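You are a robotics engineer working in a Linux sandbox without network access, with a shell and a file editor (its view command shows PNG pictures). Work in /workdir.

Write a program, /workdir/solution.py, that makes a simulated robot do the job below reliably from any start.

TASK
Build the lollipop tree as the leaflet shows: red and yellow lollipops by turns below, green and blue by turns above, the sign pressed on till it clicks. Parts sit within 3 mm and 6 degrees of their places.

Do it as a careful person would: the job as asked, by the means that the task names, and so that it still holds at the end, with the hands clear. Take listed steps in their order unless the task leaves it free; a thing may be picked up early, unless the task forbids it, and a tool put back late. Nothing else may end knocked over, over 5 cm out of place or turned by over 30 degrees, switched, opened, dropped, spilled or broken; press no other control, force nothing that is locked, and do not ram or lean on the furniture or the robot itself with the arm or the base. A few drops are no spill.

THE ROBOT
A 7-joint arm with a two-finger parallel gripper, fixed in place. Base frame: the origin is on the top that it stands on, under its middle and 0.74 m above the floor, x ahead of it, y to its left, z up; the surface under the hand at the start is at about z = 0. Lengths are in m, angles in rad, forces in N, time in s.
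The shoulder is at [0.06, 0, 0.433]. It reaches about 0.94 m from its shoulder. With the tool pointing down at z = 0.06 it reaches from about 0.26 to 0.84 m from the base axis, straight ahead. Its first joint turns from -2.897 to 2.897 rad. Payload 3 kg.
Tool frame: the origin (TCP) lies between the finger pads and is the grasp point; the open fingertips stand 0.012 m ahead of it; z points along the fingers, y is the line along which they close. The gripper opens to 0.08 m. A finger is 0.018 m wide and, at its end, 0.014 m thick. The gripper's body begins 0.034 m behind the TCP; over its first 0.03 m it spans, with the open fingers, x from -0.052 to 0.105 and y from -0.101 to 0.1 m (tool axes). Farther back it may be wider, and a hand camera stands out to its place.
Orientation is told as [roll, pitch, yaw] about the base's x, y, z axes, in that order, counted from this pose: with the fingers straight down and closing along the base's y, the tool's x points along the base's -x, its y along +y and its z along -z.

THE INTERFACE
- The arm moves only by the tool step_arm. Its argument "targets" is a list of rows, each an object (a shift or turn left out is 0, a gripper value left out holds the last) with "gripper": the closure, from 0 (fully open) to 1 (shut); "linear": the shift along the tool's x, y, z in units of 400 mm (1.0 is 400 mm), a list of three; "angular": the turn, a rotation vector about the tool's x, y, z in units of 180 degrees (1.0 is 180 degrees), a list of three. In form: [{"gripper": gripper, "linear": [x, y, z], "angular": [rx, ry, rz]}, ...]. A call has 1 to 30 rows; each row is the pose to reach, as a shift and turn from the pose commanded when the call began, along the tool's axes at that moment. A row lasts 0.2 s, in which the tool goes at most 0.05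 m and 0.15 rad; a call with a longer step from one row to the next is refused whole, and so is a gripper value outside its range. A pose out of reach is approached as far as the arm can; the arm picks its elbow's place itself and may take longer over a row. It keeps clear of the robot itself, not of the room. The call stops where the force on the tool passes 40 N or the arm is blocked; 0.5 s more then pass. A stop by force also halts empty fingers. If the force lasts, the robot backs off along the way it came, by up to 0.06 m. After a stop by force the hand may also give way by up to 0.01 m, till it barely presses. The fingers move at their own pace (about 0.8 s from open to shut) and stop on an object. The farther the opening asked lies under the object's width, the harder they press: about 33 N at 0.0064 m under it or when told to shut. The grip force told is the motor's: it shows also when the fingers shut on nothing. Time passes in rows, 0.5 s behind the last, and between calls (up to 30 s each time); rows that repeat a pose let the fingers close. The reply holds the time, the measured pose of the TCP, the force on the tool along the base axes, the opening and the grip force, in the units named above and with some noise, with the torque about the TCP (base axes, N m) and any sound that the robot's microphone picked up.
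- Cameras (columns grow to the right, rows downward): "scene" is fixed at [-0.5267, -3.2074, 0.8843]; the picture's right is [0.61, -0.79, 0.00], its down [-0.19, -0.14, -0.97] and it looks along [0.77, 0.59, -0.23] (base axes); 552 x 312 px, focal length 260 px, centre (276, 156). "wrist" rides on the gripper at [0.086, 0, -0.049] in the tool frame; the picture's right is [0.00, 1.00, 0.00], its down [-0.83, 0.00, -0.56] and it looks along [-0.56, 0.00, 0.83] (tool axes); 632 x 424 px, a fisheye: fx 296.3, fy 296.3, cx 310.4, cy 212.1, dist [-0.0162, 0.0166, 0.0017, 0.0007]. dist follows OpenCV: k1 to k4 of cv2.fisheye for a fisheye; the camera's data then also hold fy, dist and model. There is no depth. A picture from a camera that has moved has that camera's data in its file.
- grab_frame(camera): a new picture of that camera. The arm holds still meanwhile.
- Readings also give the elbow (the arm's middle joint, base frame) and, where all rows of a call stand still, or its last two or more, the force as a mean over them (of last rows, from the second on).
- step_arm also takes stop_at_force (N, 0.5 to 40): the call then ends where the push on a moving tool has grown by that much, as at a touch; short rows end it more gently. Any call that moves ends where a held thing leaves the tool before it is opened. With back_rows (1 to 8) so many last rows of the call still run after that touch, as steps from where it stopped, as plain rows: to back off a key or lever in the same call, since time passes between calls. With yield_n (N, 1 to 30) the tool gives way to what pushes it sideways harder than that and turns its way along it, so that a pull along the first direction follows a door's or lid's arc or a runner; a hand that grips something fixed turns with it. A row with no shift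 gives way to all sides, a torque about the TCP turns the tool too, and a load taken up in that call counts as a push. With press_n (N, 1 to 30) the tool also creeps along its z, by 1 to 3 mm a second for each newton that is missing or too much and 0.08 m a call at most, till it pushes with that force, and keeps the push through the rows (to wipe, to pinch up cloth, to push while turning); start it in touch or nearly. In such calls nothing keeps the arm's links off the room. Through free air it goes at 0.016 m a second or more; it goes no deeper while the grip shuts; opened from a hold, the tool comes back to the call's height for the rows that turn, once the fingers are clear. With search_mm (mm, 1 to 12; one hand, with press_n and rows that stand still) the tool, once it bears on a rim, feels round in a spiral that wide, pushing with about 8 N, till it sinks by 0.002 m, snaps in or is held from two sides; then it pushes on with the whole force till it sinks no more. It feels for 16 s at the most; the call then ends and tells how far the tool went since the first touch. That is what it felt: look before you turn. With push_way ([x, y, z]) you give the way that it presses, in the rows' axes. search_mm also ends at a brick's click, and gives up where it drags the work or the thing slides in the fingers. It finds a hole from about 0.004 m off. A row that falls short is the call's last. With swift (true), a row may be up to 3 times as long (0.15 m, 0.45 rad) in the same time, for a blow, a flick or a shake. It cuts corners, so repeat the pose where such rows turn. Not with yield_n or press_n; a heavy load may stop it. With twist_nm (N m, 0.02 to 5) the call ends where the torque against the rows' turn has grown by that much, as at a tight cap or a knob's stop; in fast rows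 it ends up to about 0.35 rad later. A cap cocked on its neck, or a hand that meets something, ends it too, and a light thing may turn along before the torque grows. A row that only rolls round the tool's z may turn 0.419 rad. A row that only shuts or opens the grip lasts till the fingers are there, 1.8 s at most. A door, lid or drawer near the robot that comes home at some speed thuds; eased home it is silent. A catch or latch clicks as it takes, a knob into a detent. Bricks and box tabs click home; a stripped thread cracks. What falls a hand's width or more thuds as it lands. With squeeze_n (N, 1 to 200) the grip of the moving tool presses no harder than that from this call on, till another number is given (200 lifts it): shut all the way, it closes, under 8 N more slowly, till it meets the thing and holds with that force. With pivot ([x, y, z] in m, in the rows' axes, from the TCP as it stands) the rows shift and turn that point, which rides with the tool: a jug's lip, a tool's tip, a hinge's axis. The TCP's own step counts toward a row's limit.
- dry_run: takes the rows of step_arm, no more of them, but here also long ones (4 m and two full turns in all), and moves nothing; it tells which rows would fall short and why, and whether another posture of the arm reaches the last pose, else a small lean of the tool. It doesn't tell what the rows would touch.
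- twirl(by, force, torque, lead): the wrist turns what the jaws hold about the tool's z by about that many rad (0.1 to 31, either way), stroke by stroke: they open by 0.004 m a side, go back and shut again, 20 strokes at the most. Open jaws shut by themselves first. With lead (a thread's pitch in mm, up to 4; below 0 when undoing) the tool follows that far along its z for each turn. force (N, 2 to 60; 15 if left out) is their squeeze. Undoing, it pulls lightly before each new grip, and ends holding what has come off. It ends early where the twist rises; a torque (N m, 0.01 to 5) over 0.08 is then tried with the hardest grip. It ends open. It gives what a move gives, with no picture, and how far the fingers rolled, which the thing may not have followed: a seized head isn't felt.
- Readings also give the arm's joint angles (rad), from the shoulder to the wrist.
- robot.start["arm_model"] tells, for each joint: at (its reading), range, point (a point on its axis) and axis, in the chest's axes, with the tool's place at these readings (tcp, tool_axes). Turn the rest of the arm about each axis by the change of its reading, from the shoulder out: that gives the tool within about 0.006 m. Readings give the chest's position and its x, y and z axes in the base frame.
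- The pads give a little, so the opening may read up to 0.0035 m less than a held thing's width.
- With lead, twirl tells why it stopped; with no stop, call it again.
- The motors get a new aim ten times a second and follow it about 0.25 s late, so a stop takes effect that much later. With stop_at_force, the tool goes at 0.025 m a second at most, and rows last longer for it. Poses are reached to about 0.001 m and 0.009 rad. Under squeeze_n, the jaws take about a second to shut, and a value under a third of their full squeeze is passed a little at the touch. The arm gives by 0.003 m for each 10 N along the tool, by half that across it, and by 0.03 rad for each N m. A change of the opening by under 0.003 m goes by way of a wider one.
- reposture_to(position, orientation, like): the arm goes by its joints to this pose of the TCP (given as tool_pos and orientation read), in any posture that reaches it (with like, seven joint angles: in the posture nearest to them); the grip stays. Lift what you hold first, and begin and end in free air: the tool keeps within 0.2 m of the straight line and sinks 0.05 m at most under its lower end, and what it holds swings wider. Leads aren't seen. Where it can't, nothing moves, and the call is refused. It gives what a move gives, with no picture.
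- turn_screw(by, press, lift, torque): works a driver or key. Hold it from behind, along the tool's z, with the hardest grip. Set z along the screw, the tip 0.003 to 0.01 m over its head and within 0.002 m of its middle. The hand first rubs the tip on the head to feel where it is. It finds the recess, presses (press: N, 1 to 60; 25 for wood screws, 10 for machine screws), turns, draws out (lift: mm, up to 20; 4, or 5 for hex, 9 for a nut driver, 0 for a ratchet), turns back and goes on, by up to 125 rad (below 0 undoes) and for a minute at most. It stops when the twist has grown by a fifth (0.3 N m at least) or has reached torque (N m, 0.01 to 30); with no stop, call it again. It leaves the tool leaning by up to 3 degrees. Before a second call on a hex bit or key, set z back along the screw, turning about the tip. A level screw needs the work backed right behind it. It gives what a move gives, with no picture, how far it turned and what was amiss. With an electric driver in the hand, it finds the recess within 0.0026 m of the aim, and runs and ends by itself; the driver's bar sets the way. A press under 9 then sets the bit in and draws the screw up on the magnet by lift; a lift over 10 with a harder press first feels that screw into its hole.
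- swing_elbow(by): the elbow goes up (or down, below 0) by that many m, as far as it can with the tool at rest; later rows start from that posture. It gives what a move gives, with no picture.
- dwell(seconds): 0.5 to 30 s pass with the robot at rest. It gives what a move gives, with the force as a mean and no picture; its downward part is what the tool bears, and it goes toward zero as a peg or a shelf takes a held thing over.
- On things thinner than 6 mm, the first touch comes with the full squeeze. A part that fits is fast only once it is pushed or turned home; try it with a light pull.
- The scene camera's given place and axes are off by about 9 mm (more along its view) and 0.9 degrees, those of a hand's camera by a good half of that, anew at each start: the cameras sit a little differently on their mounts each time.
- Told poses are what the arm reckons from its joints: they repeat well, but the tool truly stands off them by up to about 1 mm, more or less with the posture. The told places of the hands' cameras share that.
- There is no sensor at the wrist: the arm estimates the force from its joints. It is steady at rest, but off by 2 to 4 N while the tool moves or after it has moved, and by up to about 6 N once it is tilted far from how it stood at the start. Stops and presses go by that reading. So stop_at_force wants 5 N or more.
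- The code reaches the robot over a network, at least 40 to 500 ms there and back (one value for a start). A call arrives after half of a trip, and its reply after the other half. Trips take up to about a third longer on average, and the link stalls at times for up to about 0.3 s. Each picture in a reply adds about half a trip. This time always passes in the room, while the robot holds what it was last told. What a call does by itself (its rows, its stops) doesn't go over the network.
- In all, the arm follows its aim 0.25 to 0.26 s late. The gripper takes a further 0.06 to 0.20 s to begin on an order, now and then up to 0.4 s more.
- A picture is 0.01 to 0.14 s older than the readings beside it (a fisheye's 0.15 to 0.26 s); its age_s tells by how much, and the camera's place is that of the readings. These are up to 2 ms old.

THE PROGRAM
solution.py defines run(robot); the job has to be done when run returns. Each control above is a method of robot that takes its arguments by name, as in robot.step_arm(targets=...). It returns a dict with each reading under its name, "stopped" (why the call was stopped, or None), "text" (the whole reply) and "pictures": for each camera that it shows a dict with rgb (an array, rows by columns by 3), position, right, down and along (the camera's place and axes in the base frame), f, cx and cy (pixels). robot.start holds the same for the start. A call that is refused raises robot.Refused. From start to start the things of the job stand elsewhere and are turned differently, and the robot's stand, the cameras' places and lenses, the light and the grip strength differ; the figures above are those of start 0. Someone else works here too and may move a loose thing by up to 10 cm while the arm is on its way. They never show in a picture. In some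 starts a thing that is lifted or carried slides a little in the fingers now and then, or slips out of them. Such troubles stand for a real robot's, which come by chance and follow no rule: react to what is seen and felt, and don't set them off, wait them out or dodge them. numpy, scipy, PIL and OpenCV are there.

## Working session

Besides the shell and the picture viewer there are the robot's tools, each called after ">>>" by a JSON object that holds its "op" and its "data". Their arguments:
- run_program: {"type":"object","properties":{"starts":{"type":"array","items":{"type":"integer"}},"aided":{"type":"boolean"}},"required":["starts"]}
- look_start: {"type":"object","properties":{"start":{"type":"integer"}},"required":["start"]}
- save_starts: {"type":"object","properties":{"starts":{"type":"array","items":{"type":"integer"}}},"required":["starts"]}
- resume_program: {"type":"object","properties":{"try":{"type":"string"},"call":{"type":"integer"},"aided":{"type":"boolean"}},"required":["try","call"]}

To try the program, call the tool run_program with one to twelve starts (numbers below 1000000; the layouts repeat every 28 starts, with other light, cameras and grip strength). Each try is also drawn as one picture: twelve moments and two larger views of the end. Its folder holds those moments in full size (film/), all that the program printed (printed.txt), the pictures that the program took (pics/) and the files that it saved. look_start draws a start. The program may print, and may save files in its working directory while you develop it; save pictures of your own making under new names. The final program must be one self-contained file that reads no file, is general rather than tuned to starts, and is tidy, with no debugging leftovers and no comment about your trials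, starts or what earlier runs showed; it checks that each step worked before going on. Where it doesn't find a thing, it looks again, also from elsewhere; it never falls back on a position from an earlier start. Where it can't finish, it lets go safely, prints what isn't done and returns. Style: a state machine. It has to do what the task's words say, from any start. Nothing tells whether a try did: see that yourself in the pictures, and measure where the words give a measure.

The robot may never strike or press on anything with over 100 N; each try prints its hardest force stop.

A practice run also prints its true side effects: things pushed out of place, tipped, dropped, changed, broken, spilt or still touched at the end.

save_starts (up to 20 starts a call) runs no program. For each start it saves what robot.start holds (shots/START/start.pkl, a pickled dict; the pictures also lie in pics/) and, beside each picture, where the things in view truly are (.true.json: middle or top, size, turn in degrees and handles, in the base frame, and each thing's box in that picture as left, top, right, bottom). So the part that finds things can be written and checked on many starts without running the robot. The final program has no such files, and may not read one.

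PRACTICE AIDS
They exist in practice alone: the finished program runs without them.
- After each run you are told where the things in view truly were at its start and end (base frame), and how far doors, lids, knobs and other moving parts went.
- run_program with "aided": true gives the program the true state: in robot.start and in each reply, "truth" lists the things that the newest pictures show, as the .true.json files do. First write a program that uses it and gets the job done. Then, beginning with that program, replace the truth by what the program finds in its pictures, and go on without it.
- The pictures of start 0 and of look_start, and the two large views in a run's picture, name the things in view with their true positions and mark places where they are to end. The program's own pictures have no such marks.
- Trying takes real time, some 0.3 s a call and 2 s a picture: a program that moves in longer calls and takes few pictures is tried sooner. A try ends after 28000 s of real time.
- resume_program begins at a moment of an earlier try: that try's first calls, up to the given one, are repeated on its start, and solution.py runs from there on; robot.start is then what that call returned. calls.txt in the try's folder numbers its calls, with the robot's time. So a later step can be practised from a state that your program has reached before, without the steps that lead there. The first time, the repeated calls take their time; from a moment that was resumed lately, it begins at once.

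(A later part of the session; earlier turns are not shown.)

```bash
cd /workdir && cat src/57_grips.py src/60_bench.py
```

```text
# ---------------------------------------------------------------- grips

FULL_TURN = np.arange(0, 2 * np.pi, np.pi / 18)
BACK_OFF = Pose(p=(0, 0, -0.035))
LOOSE_TOP = 0.125
ENTRY_GAP = 0.008


class Grip:
    """How a part is taken: where on its axis, how far short of that the tool stays, how wide the
    part is there, how far the fingers open, and the tool's leans (pitch, roll) against that axis.
    A part that isn't round names the yaws from which it may be taken."""

    def __init__(self, height, short, width, opening, pitches, rolls=(0.0,), yaws=FULL_TURN):
        self.height, self.short, self.width, self.opening, self.yaws = height, short, width, opening, yaws
        self.leans = sorted(((pitch, roll) for pitch in pitches for roll in rolls), key=lean_cost)

    def tool(self, yaw, lean):
        """The tool's pose in the part's frame."""
        return Pose(tool_axes(yaw, *lean), self.height * UP) @ Pose(p=-self.short * UP)

    def askew(self, yaw):
        """How far the closing fingers turn the part, which they do to the sign's flat disc."""
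        return wrap(yaw, np.pi) if self is GRIPS[SIGN] else 0.0


def lean_cost(lean):
    return 1.5 * lean[0] ** 2 + 4 * lean[1] ** 2


STEEP = (0.6, 0.7, 0.8, 0.9, 1.0, 1.2, 1.5)
SQUARE_ON = np.array([0, np.pi])
TIER_PITCHES = (0, 0.15, 0.3, -0.2, -0.35)
GRIPS = {LARGE_TIER: Grip(0.034, 0, 0.026, 0.04, TIER_PITCHES),
         SMALL_TIER: Grip(0.03, 0, 0.026, 0.038, TIER_PITCHES),
         SPACER: Grip(0.04, 0, 0.0216, 0.036, (0, 0.25, 0.45, 0.6, 0.75, -0.3)),
         SIGN: Grip(SIGN_MIDDLE, 0.012, 0.008, 0.066, (0, 0.25, 0.45, 0.6, 0.75, 0.9, -0.3),
                    yaws=np.add.outer(SQUARE_ON, np.arange(-5, 6) * np.pi / 18).ravel())}
LYING_GRIPS = {SPACER: Grip(0.026, 0.009, 0.0216, 0.036, STEEP, (0, 0.15, -0.15)),
               SIGN: Grip(0.012, 0.01, 0.0186, 0.034, STEEP, (0, 0.15, -0.15), SQUARE_ON + np.pi / 2)}
for lollipop in LOLLIPOPS.values():
    GRIPS[lollipop] = Grip(0, 0.005, 0.032, 0.041, (-0.38, -0.3, -0.2, 0, 0.2, 0.3, 0.4, 0.5, 0.6, 0.8),
                           (0, 0.15, -0.15, 0.3, -0.3))
    LYING_GRIPS[lollipop] = Grip(0, 0.006, 0.032, 0.046, (0.4, 0.5) + STEEP, (0, 0.3, -0.3))


def grip_for(part):
    return GRIPS[part.shape] if part.stands() else LYING_GRIPS.get(part.shape, GRIPS[part.shape])


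def pick_route(part, grip, yaw, lean):
    grasp = part.pose @ grip.tool(yaw, lean)
    out = outwards(grasp.p)
    off = grasp.shifted(0.035 * (part.pose.axis if part.stands() else UP))
    rise = max(LOOSE_TOP - 0.035 - part.bottom(), 0.02)
    hover = off.shifted(rise * UP + unit(out) * np.clip(0.27 - norm(out), 0, 0.04))
    return Route(hover, grasp @ BACK_OFF, grasp, off, (grip, yaw, lean), 2 * grip.askew(yaw) ** 2)


def pick_routes(part, lean):
    grip = grip_for(part)
    routes = [pick_route(part, grip, yaw, lean) for yaw in grip.yaws]
    return [route for route in routes if route.contact.axis[2] < -0.5]


def pole_route(tree, shape, hold, yaw):
    """The way onto the pole, as far down as the palm allows. The yaw counts from the part below."""
    goal = tree.seat(shape, tree.guide.pose.yaw + yaw)
    seated = goal @ hold.inverse()
    entry = seated.shifted(UP * (POLE_TOP + ENTRY_GAP - goal.p[2]))
    into_palm = seated.inverse()(goal.p * FLAT + POLE_TOP * UP)[2] + PALM - 0.002 - 0.005 * norm(seated.axis * FLAT)
    end = seated if shape is SIGN else seated.shifted(UP * max(into_palm / seated.axis[2], 0))
    return Route(entry.shifted(0.04 * UP), entry, end, end @ BACK_OFF, yaw, 0.0)


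def socket_route(tree, hold, socket, spin):
    """The way into a socket. A tier that hangs askew levels under the push, which sets the depth."""
    goal = tree.lollipop_seat(*socket) @ upright((0, 0, 0), spin)
    seated = goal @ hold.inverse()
    entry = seated.shifted(goal.axis * (SOCKET_DEPTH + ENTRY_GAP))
    end = seated.shifted(goal.axis * (goal.axis @ (tree.lollipop_seat(*socket, level=True).p - goal.p)))
    outward = unit(end.R[:, 0] * FLAT) @ unit(goal.axis * FLAT)
    return Route(entry.shifted(goal.axis * 0.04), entry, end, end @ BACK_OFF, spin, 1 - outward)


def home_route(tree, load, socket, choice):
    return socket_route(tree, load.pose, socket, choice) if socket else pole_route(tree, load.shape, load.pose, choice)


def home_routes(tree, load, socket):
    """The ways by which a part so held may go to its place."""
    eighths, foot = np.arange(8) * np.pi / 4, tree.stack[0].pose
    turns = {LARGE_TIER: eighths + np.pi / 8 + bearing(foot.p) - foot.yaw, SMALL_TIER: eighths, SIGN: eighths[::2]}
    routes = [home_route(tree, load, socket, choice) for choice in turns.get(load.shape, FULL_TURN)]
    return [route for route in routes if route.cost < 0.95]


def rest_routes(load, spot):
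    """Ways to set a held part down on the table: standing if it can stand, else as flat as the hand
    gets it. A lying part is best taken up again if its lower end points away from the robot."""
    routes, shape, hold = [], load.shape, load.pose
    lean = np.arctan2(-hold.axis[0], -hold.axis[2])
    stands = shape in SEATS and lean < 0.65
    for yaw in FULL_TURN[::2]:
        if stands:
            axes = turn(UP * yaw) @ turn_onto(hold.axis, UP)
        else:
            axes = tool_axes(yaw, max(lean - (1.57 if shape in SEATS else 1.4), -0.75))
        part = Part(shape, Pose(axes) @ hold)
        contact = Pose(axes, spot - part.middle() * FLAT + (0.001 - part.bottom()) * UP)
        astray = 0 if stands else 1 + unit(part.pose.axis * FLAT) @ unit(outwards(spot))
        routes.append(Route(contact.shifted(LOOSE_TOP * UP), contact.shifted(0.02 * UP), contact, contact @ BACK_OFF,
                            yaw, 2 * astray))
    return routes
# ---------------------------------------------------------------- the bench

CHART_REACH = 0.75
WALL_RADIUS = 50.0
TRAVEL_HEIGHT, HIGH_TRAVEL = 0.33, 0.42


def nearest_views(point, views, most=8):
    shown = [view for view in views if view.shows(point[None])[0]] or views
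    return sorted(shown, key=lambda view: norm(view.pose.p - point))[:most]


class Bench:
    """What stands on the table, as last seen, and the ways between these things."""

    def __init__(self, kinematics):
        self.kinematics, self.tree, self.table = kinematics, None, None
        self.loose, self.blocks, self.spots = [], [], []
        self.leaflet = self.carton = self.wall = NO_BEADS
        self.failed_routes = []

    def parts(self, but=None):
        on_tree = self.tree.parts() if self.tree else []
        return [part for part in on_tree + self.loose + self.blocks if part is not but]

    def beads(self, pole=True):
        beads = np.vstack([ROBOT_BEADS, self.wall, self.leaflet, self.carton] + [part.beads() for part in self.parts()])
        return beads if pole else beads[norm((beads[:, :3] - self.tree.guide.pose.p) * FLAT) > 0.002]

    # ---- seeing

    def calibrate(self, views, place):
        """Solves the camera's seat and colour from views of the foot and the tiers, and finds the table
        and the wall behind it, as one huge bead. Tells whether the foot is truly at that place."""
        rig, parts = views[0].rig, [Part(FOOT, upright(place))]
        fit(parts, views, reaches=(12, 8, 5, 3), calibrate=True)
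        rig.gains = table_gains(views, parts[0])
        if likeness(parts[0], views, within=2.0) < 0.4:
            rig.error, rig.gains = np.zeros(6), None
            return False
        self.tree, self.table = Tree(parts[0]), table_frame(Chart(views, place, CHART_REACH), place)
        self.wall = np.append(self.table([TABLE_DEPTH + WALL_RADIUS, 0, 0.4]), WALL_RADIUS)[None]
        chart = Chart(views, place, CHART_REACH, self.table)
        for shape in TIER_PAINTS:
            parts += [part for score, part in self.standing(shape, chart)[:1] if score > 0.6]
            fit(parts, views, reaches=(4, 3, 2, 2), calibrate=True)
        return True

    def standing(self, shape, chart):
        """What may be parts of this shape that stand as they were laid out: (likeness, part), best first."""
        found = []
        for place in standing_places(shape, chart):
            others = self.tree.parts() + ([] if shape in SEATS else [Part(BLOCK_PIECE, upright(place * FLAT))])
            reaches = (8, 5, 3, 2) if shape in SEATS else (4, 3, 2, 2)
            part, score = best_fit(shape, [upright(place, yaw) for yaw in shape.spins()],
                                   nearest_views(place, chart.views), others, reaches=reaches, within=1.8)
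            found += [(score, part)] if score > (0.7 if shape in SEATS else 0.25) else []
        return sorted(found, key=lambda entry: -entry[0])

    def fallen(self, shape, chart):
        """Like standing, for parts that have come down anyhow or have stuck on the pole."""
        places = fallen_places(shape, chart)
        trials = [fallen_poses(shape, place, nearest_views(place, chart.views)) for place in places]
        if shape in self.tree.unstacked()[:1]:
            trials.append([upright(self.tree.seat(shape).p * FLAT + z * UP, yaw) for yaw in shape.spins()
                           for z in np.arange(POLE_TOP - 0.004, SEATS[shape], -0.012)])
        found = []
        for poses in filter(None, trials):
            part, score = best_fit(shape, poses, nearest_views(poses[0].p, chart.views), self.tree.parts(), ANYHOW,
                                   within=1.5)
            found += [(score, Part(shape, part.pose, astray=True))] if score > 0.45 else []
        return found

    def refind(self, part, views):
        """The loose part as these near views show it, and how well the last of them bears it out."""
        others, shape, spread = self.parts(but=part), part.shape, ANYHOW if part.astray else STANDING
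        found, score = best_fit(shape, [part.pose], views, others, spread)
        if score < 0.85:
            spun = [part.pose @ upright((0, 0, 0), spin) for spin in shape.spins()]
            poses = fallen_poses(shape, found.middle(), views) if part.astray else spun
            other, better = best_fit(shape, poses, views, others, spread)
            found = other if better > score + 0.1 else found
        return found, likeness(found, views[-1:], others, within=3.0)

    def plausible(self, part):
        """Whether the part is not known already, no print on leaflet or carton, and not often tried in vain."""
        middle, printed = part.middle(), np.vstack([self.leaflet, self.carton])
        known = [other.middle() for other in self.parts() if other.shape.paint == part.shape.paint]
        return (all(norm(place - middle) > 0.02 for place in known)
                and np.all(norm(printed[:, :3] - middle) > printed[:, 3] + 0.005)
                and sum(norm(route.contact.p - middle) < 0.035 for route in self.failed_routes) < 4)

    def take_stock(self, views, load, clicked):
        """Reads the whole table from the views; tells whether the tree was found."""
        chart = Chart(views, self.table([0.3, 0, 0]), CHART_REACH, self.table)
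        if not self.tree.locate(chart, clicked):
            return False
        self.leaflet = max(leaflet_beads(chart), self.leaflet, key=len)
        self.carton = carton_beads(chart, self.tree.guide.pose.p)
        self.loose = []
        for shape, count in self.tree.lacking().items():
            count -= bool(load and load.shape is shape)
            found = self.standing(shape, chart)
            if sum(score > 0.5 for score, _ in found) < count:
                found += self.fallen(shape, chart)
            for _, part in sorted(found, key=lambda entry: -entry[0]):
                if count and self.plausible(part):
                    self.loose.append(part)
                    count -= 1
        places = [part.pose.p * FLAT for part in self.loose if part.shape not in SEATS and not part.astray]
        self.blocks = [block for block in self.blocks if all(norm(block.pose.p - place) > 0.01 for place in places)]
        self.blocks += [Part(BLOCK_PIECE, upright(place)) for place in places]
        self.spots = free_spots(chart, self.beads())
        return True

    # ---- planning

    def outlook_place(self, place):
        """The place nearest to this one over which the hand is well within reach and away from the wall."""
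        place = place - max(self.table.inverse()(place)[0] - TABLE_DEPTH + 0.25, 0) * self.table.R[:, 0]
        return SHOULDER * FLAT + unit(outwards(place)) * np.clip(norm(outwards(place)), 0.3, 0.68)

    def travel(self, start, goal, gap, load):
        """A load is carried low, so that it would not fall far."""
        height = HIGH_TRAVEL if load and not len(self.leaflet) else 0.15 if load else TRAVEL_HEIGHT
        return travel_plan(self.kinematics, start, goal, height, gap, load, self.beads())

    def best(self, routes, gap, beads):
        for route in routes:
            route.cost += sum(route.resembles(failed) for failed in self.failed_routes)
        return best_route(self.kinematics, routes, gap, beads)

    def way_home(self, load, grip, socket):
        return self.best(home_routes(self.tree, load, socket), grip.opening, self.beads(pole=bool(socket)))

    def way_down(self, load, grip):
        routes = (self.best(rest_routes(load, spot), grip.opening, self.beads()) for spot in self.spots)
        return min(filter(None, routes), key=lambda route: route.cost, default=None)

    def way_to_take(self, parts, socket, onward=True):
        """Of parts that are alike, the one that is best taken and the route to it. With onward, it is
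        taken in such a way that it can go on to its place."""
        best, least, beads = None, np.inf, self.beads()
        for lean in grip_for(parts[0]).leans if parts else ():
            grip, cost = grip_for(parts[0]), lean_cost(lean)
            if onward and cost + 0.2 < least:
                home = self.way_home(Part(parts[0].shape, grip.tool(0.0, lean).inverse()), grip, socket)
                cost += home.cost if home else np.inf
            for part in parts:
                route = cost + 0.2 < least and self.best(pick_routes(part, lean), grip.opening, beads)
                if route and cost + route.cost < least:
                    best, least = (part, route, socket), cost + route.cost
        return best

    def plans(self):
        """Ways to go on: (part, route to it, socket) or None. Parts that are astray come first, while
        the choice of sockets is widest, be it only to lay them down better. The last resort is to
        clear away what stands next to a part that can't be got at."""
        wanted = self.tree.wanted()
        astray = [part for part in self.loose if part.astray and part.shape in dict(wanted)]
        for part in astray:
            yield from (self.way_to_take([part], socket) for shape, socket in wanted if shape is part.shape)
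        for part in astray:
            yield self.way_to_take([part], None, onward=False)
        for shape, socket in wanted:
            yield self.way_to_take([part for part in self.loose if part.shape is shape and not part.astray], socket)
        due = [part for part in self.loose if part.shape in dict(wanted)]
        for part in self.loose:
            if not part.astray and any(norm(part.middle() - other.middle()) < 0.08 for other in due):
                yield self.way_to_take([part], None, onward=False)
```

```bash
cd /workdir && cat src/70_job.py; cat harness.py
```

```text
# ---------------------------------------------------------------- the job

TOUCH, BUMP = 6.0, 12.0
MOST_SETBACKS, MOST_MISSES = 24, 7
AIMS = 0.0013 * np.array([(0, 0, 0), (0, 0, 0), (1, 0, 0), (-1, 0, 0), (0, 1, 0), (0, -1, 0), (2, 0, 0), (-2, 0, 0)])
SIDES = (-1.55, 0.0, 1.55, 3.1)


def high_outlooks(place, sides=SIDES):
    yaws = bearing(outwards(place)) + np.array(sides)
    return [Pose(tool_axes(yaw, -0.3), place * FLAT - 0.08 * heading(yaw) + 0.41 * UP) for yaw in yaws]


def low_outlooks(place, height, sides=SIDES):
    yaws = bearing(outwards(place)) + np.array(sides[::-1])
    return [Pose(tool_axes(yaw), place * FLAT - 0.02 * heading(yaw) + height * UP) for yaw in yaws]


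def table_outlooks(table):
    """Outlooks along the middle of the table, from one end to the other."""
    places = [table([0.28, side, 0]) for side in (-0.45, -0.22, 0.22, 0.45)]
    return [pose for place in places if norm(outwards(place)) > 0.25 for pose in high_outlooks(place, SIDES[:3])]


def backdrop_outlooks(pose, tree):
    """Poses near this one, and away from the tree, in which the load has other backgrounds."""
    place, yaw = pose.p + 0.05 * unit((pose.p - tree) * FLAT), bearing(pose.R[:, 1]) - np.pi / 2
    return [Pose(tool_axes(yaw + side), place + rise * UP) for rise in (0.04, 0.12) for side in (0.9, -0.9, 1.7, -1.7, 0)]


class Setback(Exception):
    """A step has not worked. The place, if there is one, has to be looked at again."""

    def __init__(self, reason, place=None):
        super().__init__(reason)
        self.place = place


def require(condition, reason, place=None):
    if not condition:
        raise Setback(reason, place)


class Job:
    """The state machine: each state is a method that returns the next one. A setback in any of
    them leads to `recover`."""

    def __init__(self, robot):
        self.arm = Arm(robot)
        self.bench = Bench(self.arm.kinematics)
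        self.views, self.rounds, self.doubtful, self.way_back = [], [], [], []
        self.part = self.grip = self.socket = self.pick = self.route = self.load_view = None
        self.setbacks, self.misses, self.pole_seen = 0, 0, False

    def run(self, state):
        while state:
            try:
                state = state()
            except Setback as setback:
                print(setback)
                self.doubtful += [] if setback.place is None else [setback.place]
                state = self.recover

    # ---- moves that the states share

    def go(self, posture):
        arm = self.arm
        postures = self.bench.travel(arm.posture, posture, arm.gap, arm.load)
        return bool(postures) and arm.travel(postures)

    def advance(self, pose):
        """Goes on to the pose with care, and notes the way back."""
        self.way_back.insert(0, self.arm.pose)
        require(self.arm.move(pose, step=0.01, rest=1, stop_at_force=BUMP), 'The hand did not get through.')

    def views_from(self, poses):
        """Yields a view from each of the poses that can be reached."""
        arm = self.arm
        rooms = room_at(poses, arm.gap, arm.load, self.bench.beads(), TRAVEL_ROOM / 2)
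        for pose, room, posture, reached in zip(poses, rooms, *arm.kinematics.inverse(poses)):
            if reached and room > 0.9 and self.go(posture):
                arm.move(pose)
                yield arm.look(learn_seat=not self.bench.tree)

    def retreat(self):
        self.arm.move(*self.way_back or [self.arm.pose.shifted(0.03 * UP)], step=0.01)
        self.way_back = []

    def holding(self):
        return self.arm.gap > self.grip.width / 2

    def push(self, beyond, force):
        """Goes in along the route, at most that far beyond its end, till the force is met. Tells how
        far short of the end it stopped."""
        arm, end = self.arm, self.route.contact
        way = unit(end.p - self.route.near.p)
        arm.move(end.shifted(beyond * way), step=0.002, stop_at_force=force)
        require(self.holding(), 'The part has left the fingers.')
        return (end.p - arm.pose.p) @ way

    def set_down(self):
        """Lowers the load onto a free spot, or else where the hand is, and lets go of it."""
        arm = self.arm
        route = self.bench.way_down(arm.load, self.grip) or self.pick
        self.go(route.posture)
        height = Part(arm.load.shape, arm.pose @ arm.load.pose).bottom()
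        top = arm.pose
        arm.move(top.shifted((0.012 - height) * UP), step=0.01, stop_at_force=BUMP)
        arm.move(arm.pose.shifted(-0.012 * UP * (not arm.stopped)), step=0.002, stop_at_force=TOUCH)
        arm.set_gap(self.grip.opening)
        arm.load = None
        self.doubtful.append(arm.pose.p)
        arm.move(arm.pose @ BACK_OFF, top, step=0.02)

    # ---- states: taking stock

    def seek_foot(self):
        """Looks about from where the hand is till the foot shows, and then at the foot from all sides."""
        views, here = [self.arm.look()], self.arm.pose.p
        for side in SIDES + SIDES:
            for guess in standing_places(FOOT, Chart(views, 0.4 * heading(0.0), 0.8))[:1]:
                self.views = list(self.views_from(high_outlooks(guess)))
                views += self.views
                for place in standing_places(FOOT, Chart(self.views or views, guess, 0.25))[:1]:
                    self.views += self.views_from(low_outlooks(place, 0.27))
                    if len(self.views) > 3 and self.bench.calibrate(self.views, place):
                        self.rounds = [table_outlooks(self.bench.table)]
                        return self.take_stock
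            views += self.views_from([Pose(tool_axes(bearing(here) + side), here * FLAT + HIGH_TRAVEL * UP)])
        return self.finish

    def survey(self):
        """Starts afresh with views of the tree and of the places in doubt."""
        bench, tree = self.bench, self.bench.tree.guide.pose.p
        if not self.arm.load:
            self.arm.set_gap(FULL_GAP)
        places = [bench.outlook_place(place) for place in self.doubtful[-1:] if norm((place - tree) * FLAT) > 0.12]
        outlooks = [pose for place in places for pose in low_outlooks(place, TRAVEL_HEIGHT, SIDES[:3])]
        self.rounds = [outlooks + high_outlooks(tree) + low_outlooks(tree, TRAVEL_HEIGHT), table_outlooks(bench.table)]
        self.views, self.doubtful = [self.arm.look()], []
        return self.search

    def search(self):
        """Adds the next round of views, as long as there is one."""
        if not self.rounds:
            return self.finish
        self.views += self.views_from([pose.shifted(0.07 * UP * bool(self.arm.load)) for pose in self.rounds.pop(0)])
        return self.take_stock

    def take_stock(self):
        if not self.bench.take_stock(self.views, self.arm.load, self.arm.heard_click()):
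            return self.search
        return self.gauge if self.arm.load else self.choose

    def choose(self):
        """Picks the next part. Without one, the table is looked over before the job is ended."""
        plan = next(filter(None, self.bench.plans()), None)
        if plan:
            self.part, self.route, self.socket = plan
            self.grip, self.views = self.route.choice[0], []
            return self.approach
        if not self.views:
            return self.survey
        return self.search if self.bench.tree.wanted() else self.finish

    # ---- states: taking a part

    def approach(self):
        """Brings the open fingers round the part, and finds it anew at each stage."""
        arm, part, views = self.arm, self.part, []
        planned = self.route.contact
        require(self.go(self.route.posture) and arm.set_gap(self.grip.opening), 'The way to the part was barred.')
        for stage in ('hover', 'near', 'contact'):
            self.advance(getattr(self.route, stage))
            views.append(arm.look())
            found, score = self.bench.refind(part, views)
            require(score > 0.35, f'The {part.shape.name} is not where it was.', part.middle())
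            part.pose = found.pose
            self.route = pick_route(part, *self.route.choice)
            distance, angle = planned.gap_to(self.route.contact)
            if distance > 0.012 or angle > 0.25:
                return self.replan
        self.load_view = views[-1]
        return self.grasp

    def replan(self):
        """Chooses anew, since the part does not lie as the route to it took for granted."""
        self.retreat()
        self.setbacks += 1
        return self.choose if self.setbacks < MOST_SETBACKS else self.finish

    def grasp(self):
        arm, part, route, grip = self.arm, self.part, self.route, self.grip
        arm.set_gap(0.0)
        if abs(arm.gap - grip.width) > 0.004:
            arm.set_gap(grip.opening)
            raise Setback(f'The grip on the {part.shape.name} missed.', part.middle())
        turned = upright((0, 0, 0), grip.askew(route.choice[1]))
        arm.load = Part(part.shape, arm.pose.inverse() @ part.pose @ turned)
        self.bench.loose.remove(part)
        self.pick, self.misses = route, 0
        lifted_off = arm.move(route.off, step=0.01, stop_at_force=BUMP)
        arm.move(route.hover, rest=1)
        route.posture, self.way_back = arm.posture, []
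        require(lifted_off and self.holding(), f'The {part.shape.name} was not lifted.')
        return self.gauge

    def gauge(self):
        """Measures how the part sits in the fingers, before changing backgrounds till two measures agree."""
        arm, load, measures = self.arm, self.arm.load, []
        outlooks = backdrop_outlooks(arm.pose, self.bench.tree.guide.pose.p)
        for view in itertools.chain([arm.look()], self.views_from(outlooks)):
            require(self.holding(), 'The part has left the fingers.')
            moved = has_moved(load, self.load_view, view)
            found = gauged(load, view, moved)
            if found and any(apart(found, other) < 0.0015 for other in measures + [load] * (not moved)):
                arm.load, self.load_view, self.views = found, view, []
                return self.carry
            measures += [found] * bool(found)
        self.misses += 2
        raise Setback(f'The {load.shape.name} is not clearly seen in the fingers.')

    def carry(self):
        load = self.arm.load
        sockets = [socket for shape, socket in self.bench.tree.wanted() if shape is load.shape]
        for self.socket in sorted(sockets, key=lambda socket: socket != self.socket):
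            route = self.bench.way_home(load, self.grip, self.socket)
            if route:
                self.route = route
                require(self.go(route.posture), 'The way to the tree was cut short.')
                return self.align
        return self.lay_down

    def lay_down(self):
        """Sets down a part that can't go to its place as it is held, to take it up anew."""
        self.set_down()
        self.setbacks += 1
        return self.survey if self.setbacks < MOST_SETBACKS else self.finish

    # ---- states: putting a part on

    def align(self):
        """Brings the part just before its place, finding the tree anew at each stage."""
        arm, tree, load = self.arm, self.bench.tree, self.arm.load
        guide = tree.part(self.socket[0]) if self.socket else tree.guide
        aimed = Part(load.shape, load.pose.shifted(AIMS[self.misses % len(AIMS)]))
        for stage in ('hover', 'near', 'near', 'near'):
            self.advance(getattr(self.route, stage))
            view = arm.look()
            require(self.holding() and (self.setbacks % 4 == 3 or not has_moved(load, self.load_view, view)),
                    f'The {load.shape.name} has slid in the fingers.')
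            self.pole_seen = tree.track(guide, [view])
            require(self.pole_seen is not False, 'The tree is not where it was.', guide.pose.p)
            self.route = home_route(tree, aimed, self.socket, self.route.choice)
            if norm((arm.pose @ load.pose).p - (self.route.near @ load.pose).p) < 0.0008:
                break
        self.misses += 1
        self.advance(self.route.near)
        return self.plant if self.socket else self.press_on if load.shape is SIGN else self.thread

    def thread(self):
        """Slides a tier or the spacer down the pole. Where the load hid the tree, the pole has to come through."""
        arm, name = self.arm, self.arm.load.shape.name
        self.way_back.insert(0, arm.pose)
        require(self.push(0.0, TOUCH) < 0.02, f'The {name} did not go onto the pole.')
        if not self.pole_seen:
            top = arm.load.pose @ Pose(p=arm.load.shape.holes[0].centre + 0.002 * UP)
            share, _ = support(Part(POLE_END, top), [arm.look().of_load()], within=3.0)
            require(share > 0.5, f'The pole does not come through the {name}.', arm.pose.p)
        return self.release

    def press_on(self):
        """Presses the sign on till it clicks."""
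        self.way_back.insert(0, self.arm.pose)
        for force in (TOUCH, 2 * TOUCH, 3 * TOUCH):
            if self.push(0.006, force) > 0.01 or self.arm.heard_click():
                break
        require(self.arm.heard_click(), 'The sign has not clicked.')
        return self.release

    def plant(self):
        """Pushes the stick to the bottom of its socket, and by it turns the tier into line."""
        arm, tree = self.arm, self.bench.tree
        self.way_back.insert(0, arm.pose)
        require(abs(self.push(0.007, TOUCH)) < 0.004, 'The stick did not meet the bottom of its socket.')
        tier = tree.part(self.socket[0])
        tree.track(tier, [arm.look()])
        twist = np.clip(tree.twist(self.socket), -0.2, 0.2)
        if abs(twist) > 0.04:
            pole, eased = upright(tier.pose.p), arm.pose.shifted(0.002 * (arm.pose @ arm.load.pose).axis)
            turns = [pole @ upright((0, 0, 0), angle) @ pole.inverse() for angle in np.linspace(0, twist, 5)]
            if arm.move(*[motion @ eased for motion in turns], stop_at_force=BUMP):
                tier.pose = turns[-1] @ tier.pose
        return self.release

    def release(self):
        arm = self.arm
        hover = arm.pose @ self.route.contact.inverse() @ self.route.hover
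        self.part.pose = arm.pose @ arm.load.pose
        require(arm.set_gap(self.grip.opening), 'The fingers did not open.')
        arm.load, self.way_back = None, [hover]
        require(arm.move(arm.pose @ BACK_OFF, hover, step=0.02, rest=1), 'The hand did not come clear.')
        self.way_back = []
        return self.check

    def check(self):
        """Makes sure that the part has stayed in its place."""
        tree, shape, views = self.bench.tree, self.part.shape, [self.arm.look()]
        if self.socket:
            placed = tree.track(tree.part(self.socket[0]), views) is not False and tree.fill(self.socket, shape.paint, views)
        else:
            placed = (shape is not SIGN or self.arm.heard_click()) and tree.take_on(shape, self.part.pose.yaw, views)
        require(placed, f'The {shape.name} is not seen in its place.', self.part.pose.p)
        self.setbacks = 0
        return self.choose

    # ---- states: trouble and the end

    def recover(self):
        """Goes back the way that the hand came, and decides what has to be seen again."""
        arm = self.arm
        self.setbacks += 1
        self.bench.failed_routes.append(self.route)
        if arm.load and not self.holding():
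            print(f'The {arm.load.shape.name} has slipped out of the fingers.')
            arm.load = None
            self.doubtful.append(arm.pose.p)
        self.retreat()
        if self.setbacks >= MOST_SETBACKS:
            return self.finish
        if arm.load and self.misses >= MOST_MISSES:
            return self.lay_down
        return self.survey if self.doubtful or not arm.load or self.setbacks % 3 == 0 else self.gauge

    def finish(self):
        arm, tree = self.arm, self.bench.tree
        if arm.load:
            self.set_down()
        arm.travel([arm.posture, lifted(arm.kinematics, arm.posture, HIGH_TRAVEL)])
        if not tree:
            print('Not done: the foot of the tree was not found.')
        elif tree.lacking():
            print('Not on the tree: ' + ', '.join(f'{count} x {shape.name}' for shape, count in tree.lacking().items()))
        else:
            print('The tree is built.')


def run(robot):
    job = Job(robot)
    job.run(job.seek_foot)


# ================= DEV HARNESS
import pickle as _pk, time as _tm, sys as _sys, traceback as _tb
class _Rec:
    def __init__(s, robot):
        s._r, s.start, s.Refused, s.n, s.clock = robot, robot.start, robot.Refused, 0, 0
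        s.f = open('rec.pkl', 'wb'); _pk.dump(('start', {}, robot.start), s.f)
    def __getattr__(s, name):
        def f(**kw):
            s.n += 1
            try: r = getattr(s._r, name)(**kw)
            except s.Refused as e:
                _pk.dump((name, kw, str(e)), s.f); _log('   REFUSED', name, e); raise
            _pk.dump((name, kw, r), s.f); s.f.flush()
            if r.get('stopped') or r.get('heard'): _log('   call', s.n, name, 'stopped:', (r.get('stopped') or '')[:60], 'heard:', r.get('heard'), r.get('contact_force'))
            s.clock = r.get('clock', getattr(s, 'clock', 0))
            return r
        return f
_LOG = None
def _log(*a):
    print(*a, file=_LOG or _sys.stdout, flush=True)
def _f(p): return np.round(np.array(p) * 1000, 1).tolist()
_print = print
def _instrument(rec):
    g = globals()
    def wrap_state(name):
        fn = getattr(Job, name)
        def w(self, *a, **k):
            t = _tm.time(); n = rec.n
            _log(f'[{n}] t={getattr(rec, "clock", 0):.0f} {name}', self.part.shape.name if self.part else '')
            _SNAP[n] = (name, _dumps(self)); _pk.dump((n, name, _SNAP[n][1]), _SF); _SF.flush()
            try: r = fn(self, *a, **k)
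            except Setback as e: _log('   SETBACK', e, '|', (self.arm.stopped or '')[:70]); raise
            if name in ('choose', 'carry') and r.__name__ in ('approach', 'align'): _log('   route', self.part.shape.name, _f(self.part.pose.p), _fmt(self.socket), _fmt(self.route.choice), round(self.route.cost, 2), np.round(self.route.posture, 2), f'{_tm.time() - t:.1f}s')
            if name == 'take_stock': b = self.bench; _log('   loose', [(p.shape.name[:6] + '!' * p.astray, _f(p.pose.p)) for p in b.loose], 'foot', _f(b.tree.stack[0].pose.p), 'err', _f(self.arm.rig.error), 'stack', [round(np.degrees(p.pose.yaw)) for p in b.tree.stack], 'filled', len(b.tree.filled), 'leaflet', len(b.leaflet), 'spots', len(b.spots), f'{_tm.time() - t:.1f}s')
            return r
        w.__name__ = name; setattr(Job, name, w)
    for name in _STATES: 
        if hasattr(Job, name): wrap_state(name)
    bf = g['best_fit']
    def best_fit(shape, poses, views, *a, **k):
        p, s = bf(shape, poses, views, *a, **k)
        if len(views) <= 3:
            d = poses[0].inverse() @ p.pose; held = views[0].told is views[0].rig.seat
            _log(f'   fit@{rec.n} {"held " * held}{shape.name} x{len(poses)} score {s:.2f} shift', _f(p.pose.p - poses[0].p), 'turn', np.round(np.degrees(turn_of(d.R)), 1).tolist())
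        if True:
            _FITS.append((rec.n, shape.name + '*' * (views[0].told is views[0].rig.seat), p.pose.R, p.pose.p, poses[0].R, poses[0].p, s, views[0].rig.error, views[0].rig.gains, views[0].rig.seat.R, views[0].rig.seat.p))
        return p, s
    g['best_fit'] = best_fit
    def after(owner, name, show):
        fn = getattr(owner, name) if owner else g[name]
        def w(*a, **k):
            r = fn(*a, **k); _log('   ' + name, show(r, *a)); return r
        setattr(owner, name, w) if owner else g.__setitem__(name, w)
    after(None, 'has_moved', lambda r, *a: r)
    after(None, 'gauged', lambda r, load, *a: r and _f(r.pose(r.shape.box[0, 0] * UP) - load.pose(r.shape.box[0, 0] * UP)))
    after(Job, 'push', lambda r, *a: round(r * 1000, 1))
    after(Tree, 'twist', lambda r, *a: round(np.degrees(r), 1))
    after(Bench, 'travel', lambda r, *a: r and [round(float(p.p[2]), 2) for p in a[0].kinematics.poses(np.array(r))])
    sp = g['support']
    def support(part, *a, **k):
        r = sp(part, *a, **k)
        if part.shape is POLE_END: _log('   pole', r)
        return r
    g['support'] = support
def _fmt(c):
    if isinstance(c, tuple): return '(' + ' '.join(_fmt(x) for x in c) + ')'
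    return c.name if isinstance(c, Shape) else '' if c is None or isinstance(c, Grip) else str(round(float(c), 2))
_FITS = []; _SNAP = {}; _SF = None
import io as _io
_SH = {s.name: s for s in [FOOT, LARGE_TIER, SMALL_TIER, SPACER, SIGN, BLOCK_PIECE, *LOLLIPOPS.values()]}
_GR = list(GRIPS.values()) + list(LYING_GRIPS.values())
def _dumps(job):
    f = _io.BytesIO(); p = _pk.Pickler(f)
    def pid(o):
        if isinstance(o, Shape): return ('shape', o.name)
        if isinstance(o, Grip): return ('grip', _GR.index(o))
        if isinstance(o, _Rec): return ('robot',)
        if isinstance(o, View) and o is not job.load_view: return ('none',)
        if job.load_view is not None and (o is job.load_view.light): return ('none',)
        if job.load_view is not None and (o is job.load_view.rgb): return ('rgb', o.astype(np.uint8).tobytes(), o.shape)
        if isinstance(o, type) and o.__name__ in globals() and globals()[o.__name__] is o: return ('class', o.__name__)
        if o is job: return ('job',)
    p.persistent_id = pid; p.dump(job.__dict__); return f.getvalue()
def _loads(b, rec):
    job = Job.__new__(Job); u = _pk.Unpickler(_io.BytesIO(b))
    u.persistent_load = lambda k: {'shape': lambda: _SH[k[1]], 'robot': lambda: rec, 'grip': lambda: _GR[k[1]], 'none': lambda: None, 'rgb': lambda: np.frombuffer(k[1], np.uint8).reshape(k[2]).astype(np.float32), 'class': lambda: globals()[k[1]], 'job': lambda: job}[k[0]]()
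    job.__dict__.update(u.load()); return job
def _snaps(run):
    out = []
    with open(f'/workdir/runs/{run}/states.pkl', 'rb') as f:
        while True:
            try: out.append(_pk.load(f))
            except Exception: return out
def _resume(rec, run, n, name=None):
    n, name, b = [s for s in _snaps(run) if s[0] == n and name in (None, s[1])][0]
    job = _loads(b, rec); rec.n = n
    _pk.dump(('resumed', {}, (run, n)), rec.f)
    if 'experiment' in globals(): return experiment(job)
    job.run(getattr(job, name))
_STATES = 'seek_foot survey search take_stock choose approach grasp replan gauge carry lay_down align thread press_on plant release check recover finish'.split()
_run = run
def run(robot):
    global _LOG, _SF
    _SF = open('states.pkl', 'wb')
    _LOG = open('log.txt', 'w')
    rec = _Rec(robot); _instrument(rec); t = _tm.time()
    try: _resume(rec, *_RESUME) if '_RESUME' in globals() else _run(rec)
    except Exception: _log(_tb.format_exc()); print(_tb.format_exc()[-600:])
    _pk.dump(_FITS, open('fits.pkl', 'wb'))
    print('calls', rec.n, 'clock', rec.clock, 'real', round(_tm.time() - t))
```

```bash
cd /workdir && cp -r src src_bak_ctx && cat t_g4.py mkheld.py rec.py snap.py ed.py t_plan.py allplan.sh; ls runs | tail -20; ls worlds
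```

```text
from rec import *
import time
G=pickle.load(open('tmp/held2.pk','rb'))
def fix(v): v.rgb=v.rgb.astype(np.float32); v.light=linear(v.rgb); v.masks={}; return v
def tip(p): return p([0,0,-STICK_REACH])
if __name__=='__main__':
  for g in G:
    if 'lol' not in g['name']: continue
    load=Part(SH[g['name']],Pose(*g['prior'])); row=f"{g['tag']}:{g['views'][0][0]:<4} {g['name'][:3]} p{np.arctan2(-load.pose.axis[0],-load.pose.axis[2]):4.1f} "
    for n,v in g['views'][:9]:
        v=fix(v); vs=[v.of_load()]
        head,s=best_fit(load.shape.head,[load.pose],vs,spread=IN_HAND*[1,1,1,.01,.01,.01])
        pose,c=along_streak(head.pose,vs[0]); d=load.pose.inverse()(tip(pose))*1000
        row+=f' |{int(s*9.9)} {int(max(c,0)*9.9)}'+(f' {d[1]*np.sign(load.pose.R[1,1]) if 0 else (tip(pose)-tip(load.pose))@np.cross([0,1,0],-load.pose.axis)*1000:4.1f},{(tip(pose)-tip(load.pose))[1]*1000:4.1f}' if c>.3 else '')
        v.light=None
    print(row,flush=True)
from rec import *
import os
out=[]
for d in sorted(glob.glob('runs/0[0-9][0-9]_start*')):
    if not os.path.exists(d+'/fits.pkl') or d<'runs/018': continue
    R=Run(d[5:]); cur=None
    for n,c in enumerate(R.calls):
        if c[0]=='grab_frame':
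            st=R.state(n); held=st['grip_force']>10 and st['finger_gap']>0.004
            if not held: cur=None; last=n; continue
            if cur is None:
                f=[f for f in R.fits if f[0]>=n and f[1].endswith('*')]
                if not f or f[0][0]>n+1: continue
                f=f[0]; v=R.view(last); v.light=None; v.rgb=v.rgb.astype(np.uint8)
                cur=dict(tag=d[5:].replace('_start','s'),name=f[1][:-1].replace('head','lollipop'),prior=(f[4],f[5]),views=[],contact=v,cn=last); out.append(cur)
            if len(cur['views'])<14:
                v=R.view(n); v.light=None; v.rgb=v.rgb.astype(np.uint8); cur['views'].append((n,v))
pickle.dump(out,open('tmp/held2.pk','wb')); print(len(out),sum(len(g['views']) for g in out))
from dev import *
import sys
np.set_printoptions(precision=2,suppress=True,linewidth=200)
SH={s.name:s for s in [FOOT,LARGE_TIER,SMALL_TIER,SPACER,SIGN,*LOLLIPOPS.values()]}
def rundir(r): return (glob.glob('runs/'+r.replace('s','_start') if '_' not in r else 'runs/'+r) or sorted(glob.glob(f'runs/{r}*')))[-1]
class Run:
    def __init__(s,r):
        s.dir=rundir(r); s.calls=[]
        with open(s.dir+'/rec.pkl','rb') as f:
            while True:
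                try: s.calls.append(pickle.load(f))
                except Exception: break
        if len(s.calls)>1 and s.calls[1][0]=='resumed':
            r,n=s.calls[1][2]; old=Run(r); s.calls=old.calls[:n+1]+s.calls[2:]; s.old=[f for f in old.fits if f[0]<=n]
        try: s.fits=getattr(s,'old',[])+pickle.load(open(s.dir+'/fits.pkl','rb'))
        except Exception: s.fits=[]
    def state(s,n):
        while not isinstance(s.calls[n][2],dict) or 'finger_gap' not in s.calls[n][2]: n-=1
        return s.calls[n][2]
    def looks(s): return [n for n,c in enumerate(s.calls) if c[0]=='grab_frame']
    def view(s,n):
        f=min(s.fits,key=lambda f:abs(f[0]-n)); rig=Rig(Pose(f[9],f[10])); rig.error,rig.gains=f[7],f[8]
        return View(s.calls[n][2]['pictures']['wrist'],rig,s.state(n)['finger_gap'])
    def parts(s,n,prior=False): return [Part(SH[f[1].rstrip('*')],(s.view(n).tool if f[1][-1]=='*' else Pose())@Pose(*(f[4:6] if prior else f[2:4]))) for f in s.fits if f[0]==n and f[1].rstrip('*') in SH]
if __name__=='__main__':
    import os
    if os.path.exists('tmp/m1.png'): os.remove('tmp/m1.png')
    R=Run(sys.argv[1]); cols=int(sys.argv[2]); sc=float(sys.argv[3]); box=list(map(int,sys.argv[4].split(','))) if ',' in sys.argv[4] else None; ims=[]
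    for a in sys.argv[5:]:
        n=min(R.looks(),key=lambda k:abs(k-int(a.rstrip('r')))); v=R.view(n); P=[] if a.endswith('r') else R.parts(n)
        im=draw(v,P[-1:] if len({p.shape for p in P})==1 else P,sc=sc)
        if box: x,y,w,h=[int(b*sc) for b in box]; im=np.ascontiguousarray(im[y:y+h,x:x+w])
        cv2.putText(im,a,(4,14),0,0.5,(0,255,255),1); ims.append(im)
    show.grid(ims,cols)
from rec import *
import io,core
SHX=dict(SH,block=BLOCK_PIECE)
def snaps(R):
    out=[]
    with open(R.dir+'/states.pkl','rb') as f:
        while True:
            try: out.append(pickle.load(f))
            except Exception: return out
def job_of(b):
    job=Job.__new__(Job); u=pickle.Unpickler(io.BytesIO(b))
    u.persistent_load=lambda k:{'shape':lambda:SHX[k[1]],'robot':lambda:None,'grip':lambda:(list(GRIPS.values())+list(LYING_GRIPS.values()))[k[1]],'none':lambda:None,'rgb':lambda:np.frombuffer(k[1],np.uint8).reshape(k[2]).astype(np.float32),'class':lambda:getattr(core,k[1]),'job':lambda:job}[k[0]]()
    job.__dict__.update(u.load()); return job
def job_at(R,n,name=None): return job_of([s for s in snaps(R) if s[0]==n and name in (None,s[1])][0][2])
def sub(f,*pairs):
    s=open(f).read()
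    for a,b in zip(pairs[::2],pairs[1::2]):
        assert a in s,(f,a); s=s.replace(a,b)
    open(f,'w').write(s)
from rec import *
import types,time,os
def fmt(c):
    if isinstance(c, tuple): return '(' + ' '.join(fmt(x) for x in c) + ')'
    return c.name[0] if isinstance(c, Shape) else '' if c is None or isinstance(c,Grip) else str(round(float(c), 2))
def load(s):
    w=pickle.load(open(f'worlds/{s}.pk','rb')); b=Bench(Kinematics(w['start']))
    b.tree=Tree(Part(FOOT,w['foot'])); b.loose=[Part(SH[n],p) for n,p in w['loose']]; b.blocks=[Part(BLOCK_PIECE,p) for p in w['blocks']]; b.leaflet,b.carton,b.spots,b.wall,b.table=w['leaflet'],w['carton'],w['spots'],w['wall'],w['table']
    return b,np.array(w['start']['joint angles'])
def trav(b,q,goal,gap,ld):
    P=b.travel(q,goal,gap,ld)
    if not P: return '[NONE]'
    r=travel_room(b.kinematics,P,gap,ld,b.beads())
    return (f'[{r:.1f}]' if r<0.85 else '')+('^' if len(P)>4 else '')
def sim(s,verbose,upto=99):
    b,q=load(s); out=[]; t0=time.time(); n=0
    while b.tree.wanted() and n<upto:
        n+=1; t=time.time(); plan=next(filter(None,b.plans()),None)
        if not plan:
            sh=b.tree.wanted()[0][0]; out.append('FAIL '+sh.name)
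            if sh not in SEATS: out.append(str([(p.shape.paint,p.pose.p[:2].round(2)) for p in b.loose])+str([(fmt(k),p.paint) for p,k in b.tree.wanted()])); break
            b.loose=[p for p in b.loose if p.shape is not sh]; b.tree.stack.append(Part(sh,b.tree.seat(sh,b.tree.guide.pose.yaw))); continue
        p,r,socket=plan; g,yaw,lean=r.choice; ld=Part(p.shape,g.tool(yaw-g.askew(yaw),lean).inverse())
        t1=trav(b,q,r.posture,g.opening,None); b.loose.remove(p)
        h=b.way_home(ld,g,socket)
        if h is None: out.append('NOHOME '+p.shape.name); break
        t2=trav(b,r.posture,h.posture,g.width,ld); q=h.posture
        if verbose: print(p.shape.name[:6],p.pose.p[:2],fmt(r.choice),round(r.cost,2),r.posture,'|',fmt(socket),fmt(h.choice),round(h.cost,2),round(time.time()-t,1),t1,t2)
        out.append(f'{t1}{r.cost:.1f}/{t2}{h.cost:.1f}'+(f'<{lean[0]},{lean[1]}>' if any(lean) else '')+('T' if abs(r.posture[4])>1.2 else ''))
        if p.shape in SEATS: b.tree.stack.append(Part(p.shape,b.tree.seat(p.shape,b.tree.guide.pose.yaw+h.choice)))
        else: b.tree.filled[socket]=p.shape.paint
    if upto==99: print(s,f'{time.time()-t0:.0f}s',*out,flush=True)
    return b,q
if __name__=='__main__':
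    for s in ([int(a) for a in sys.argv[1:] if a!='-q'] or sorted(int(f[:-3]) for f in os.listdir('worlds'))): sim(s,len(sys.argv)==2)
#!/bin/bash
W=($(ls worlds | sed 's/.pk//' | sort -n)); [ $# -gt 0 ] && W=("$@")
printf '%s\n' "${W[@]}" | OMP_NUM_THREADS=1 xargs -P2 -I{} python3 t_plan.py {} -q | grep -v '^No part' | sort -n
012_start15
013_start2
014_start2
015_start2
016_start2
017_start2
018_start0
018_start1
018_start15
018_start6
019_start3
019_start6
020_start3
020_start6
021_start19
021_start3
021_start4
021_start6
022_start19
023_start19
0.pk
1.pk
10.pk
11.pk
15.pk
18.pk
2.pk
21.pk
27.pk
3.pk
6.pk
```

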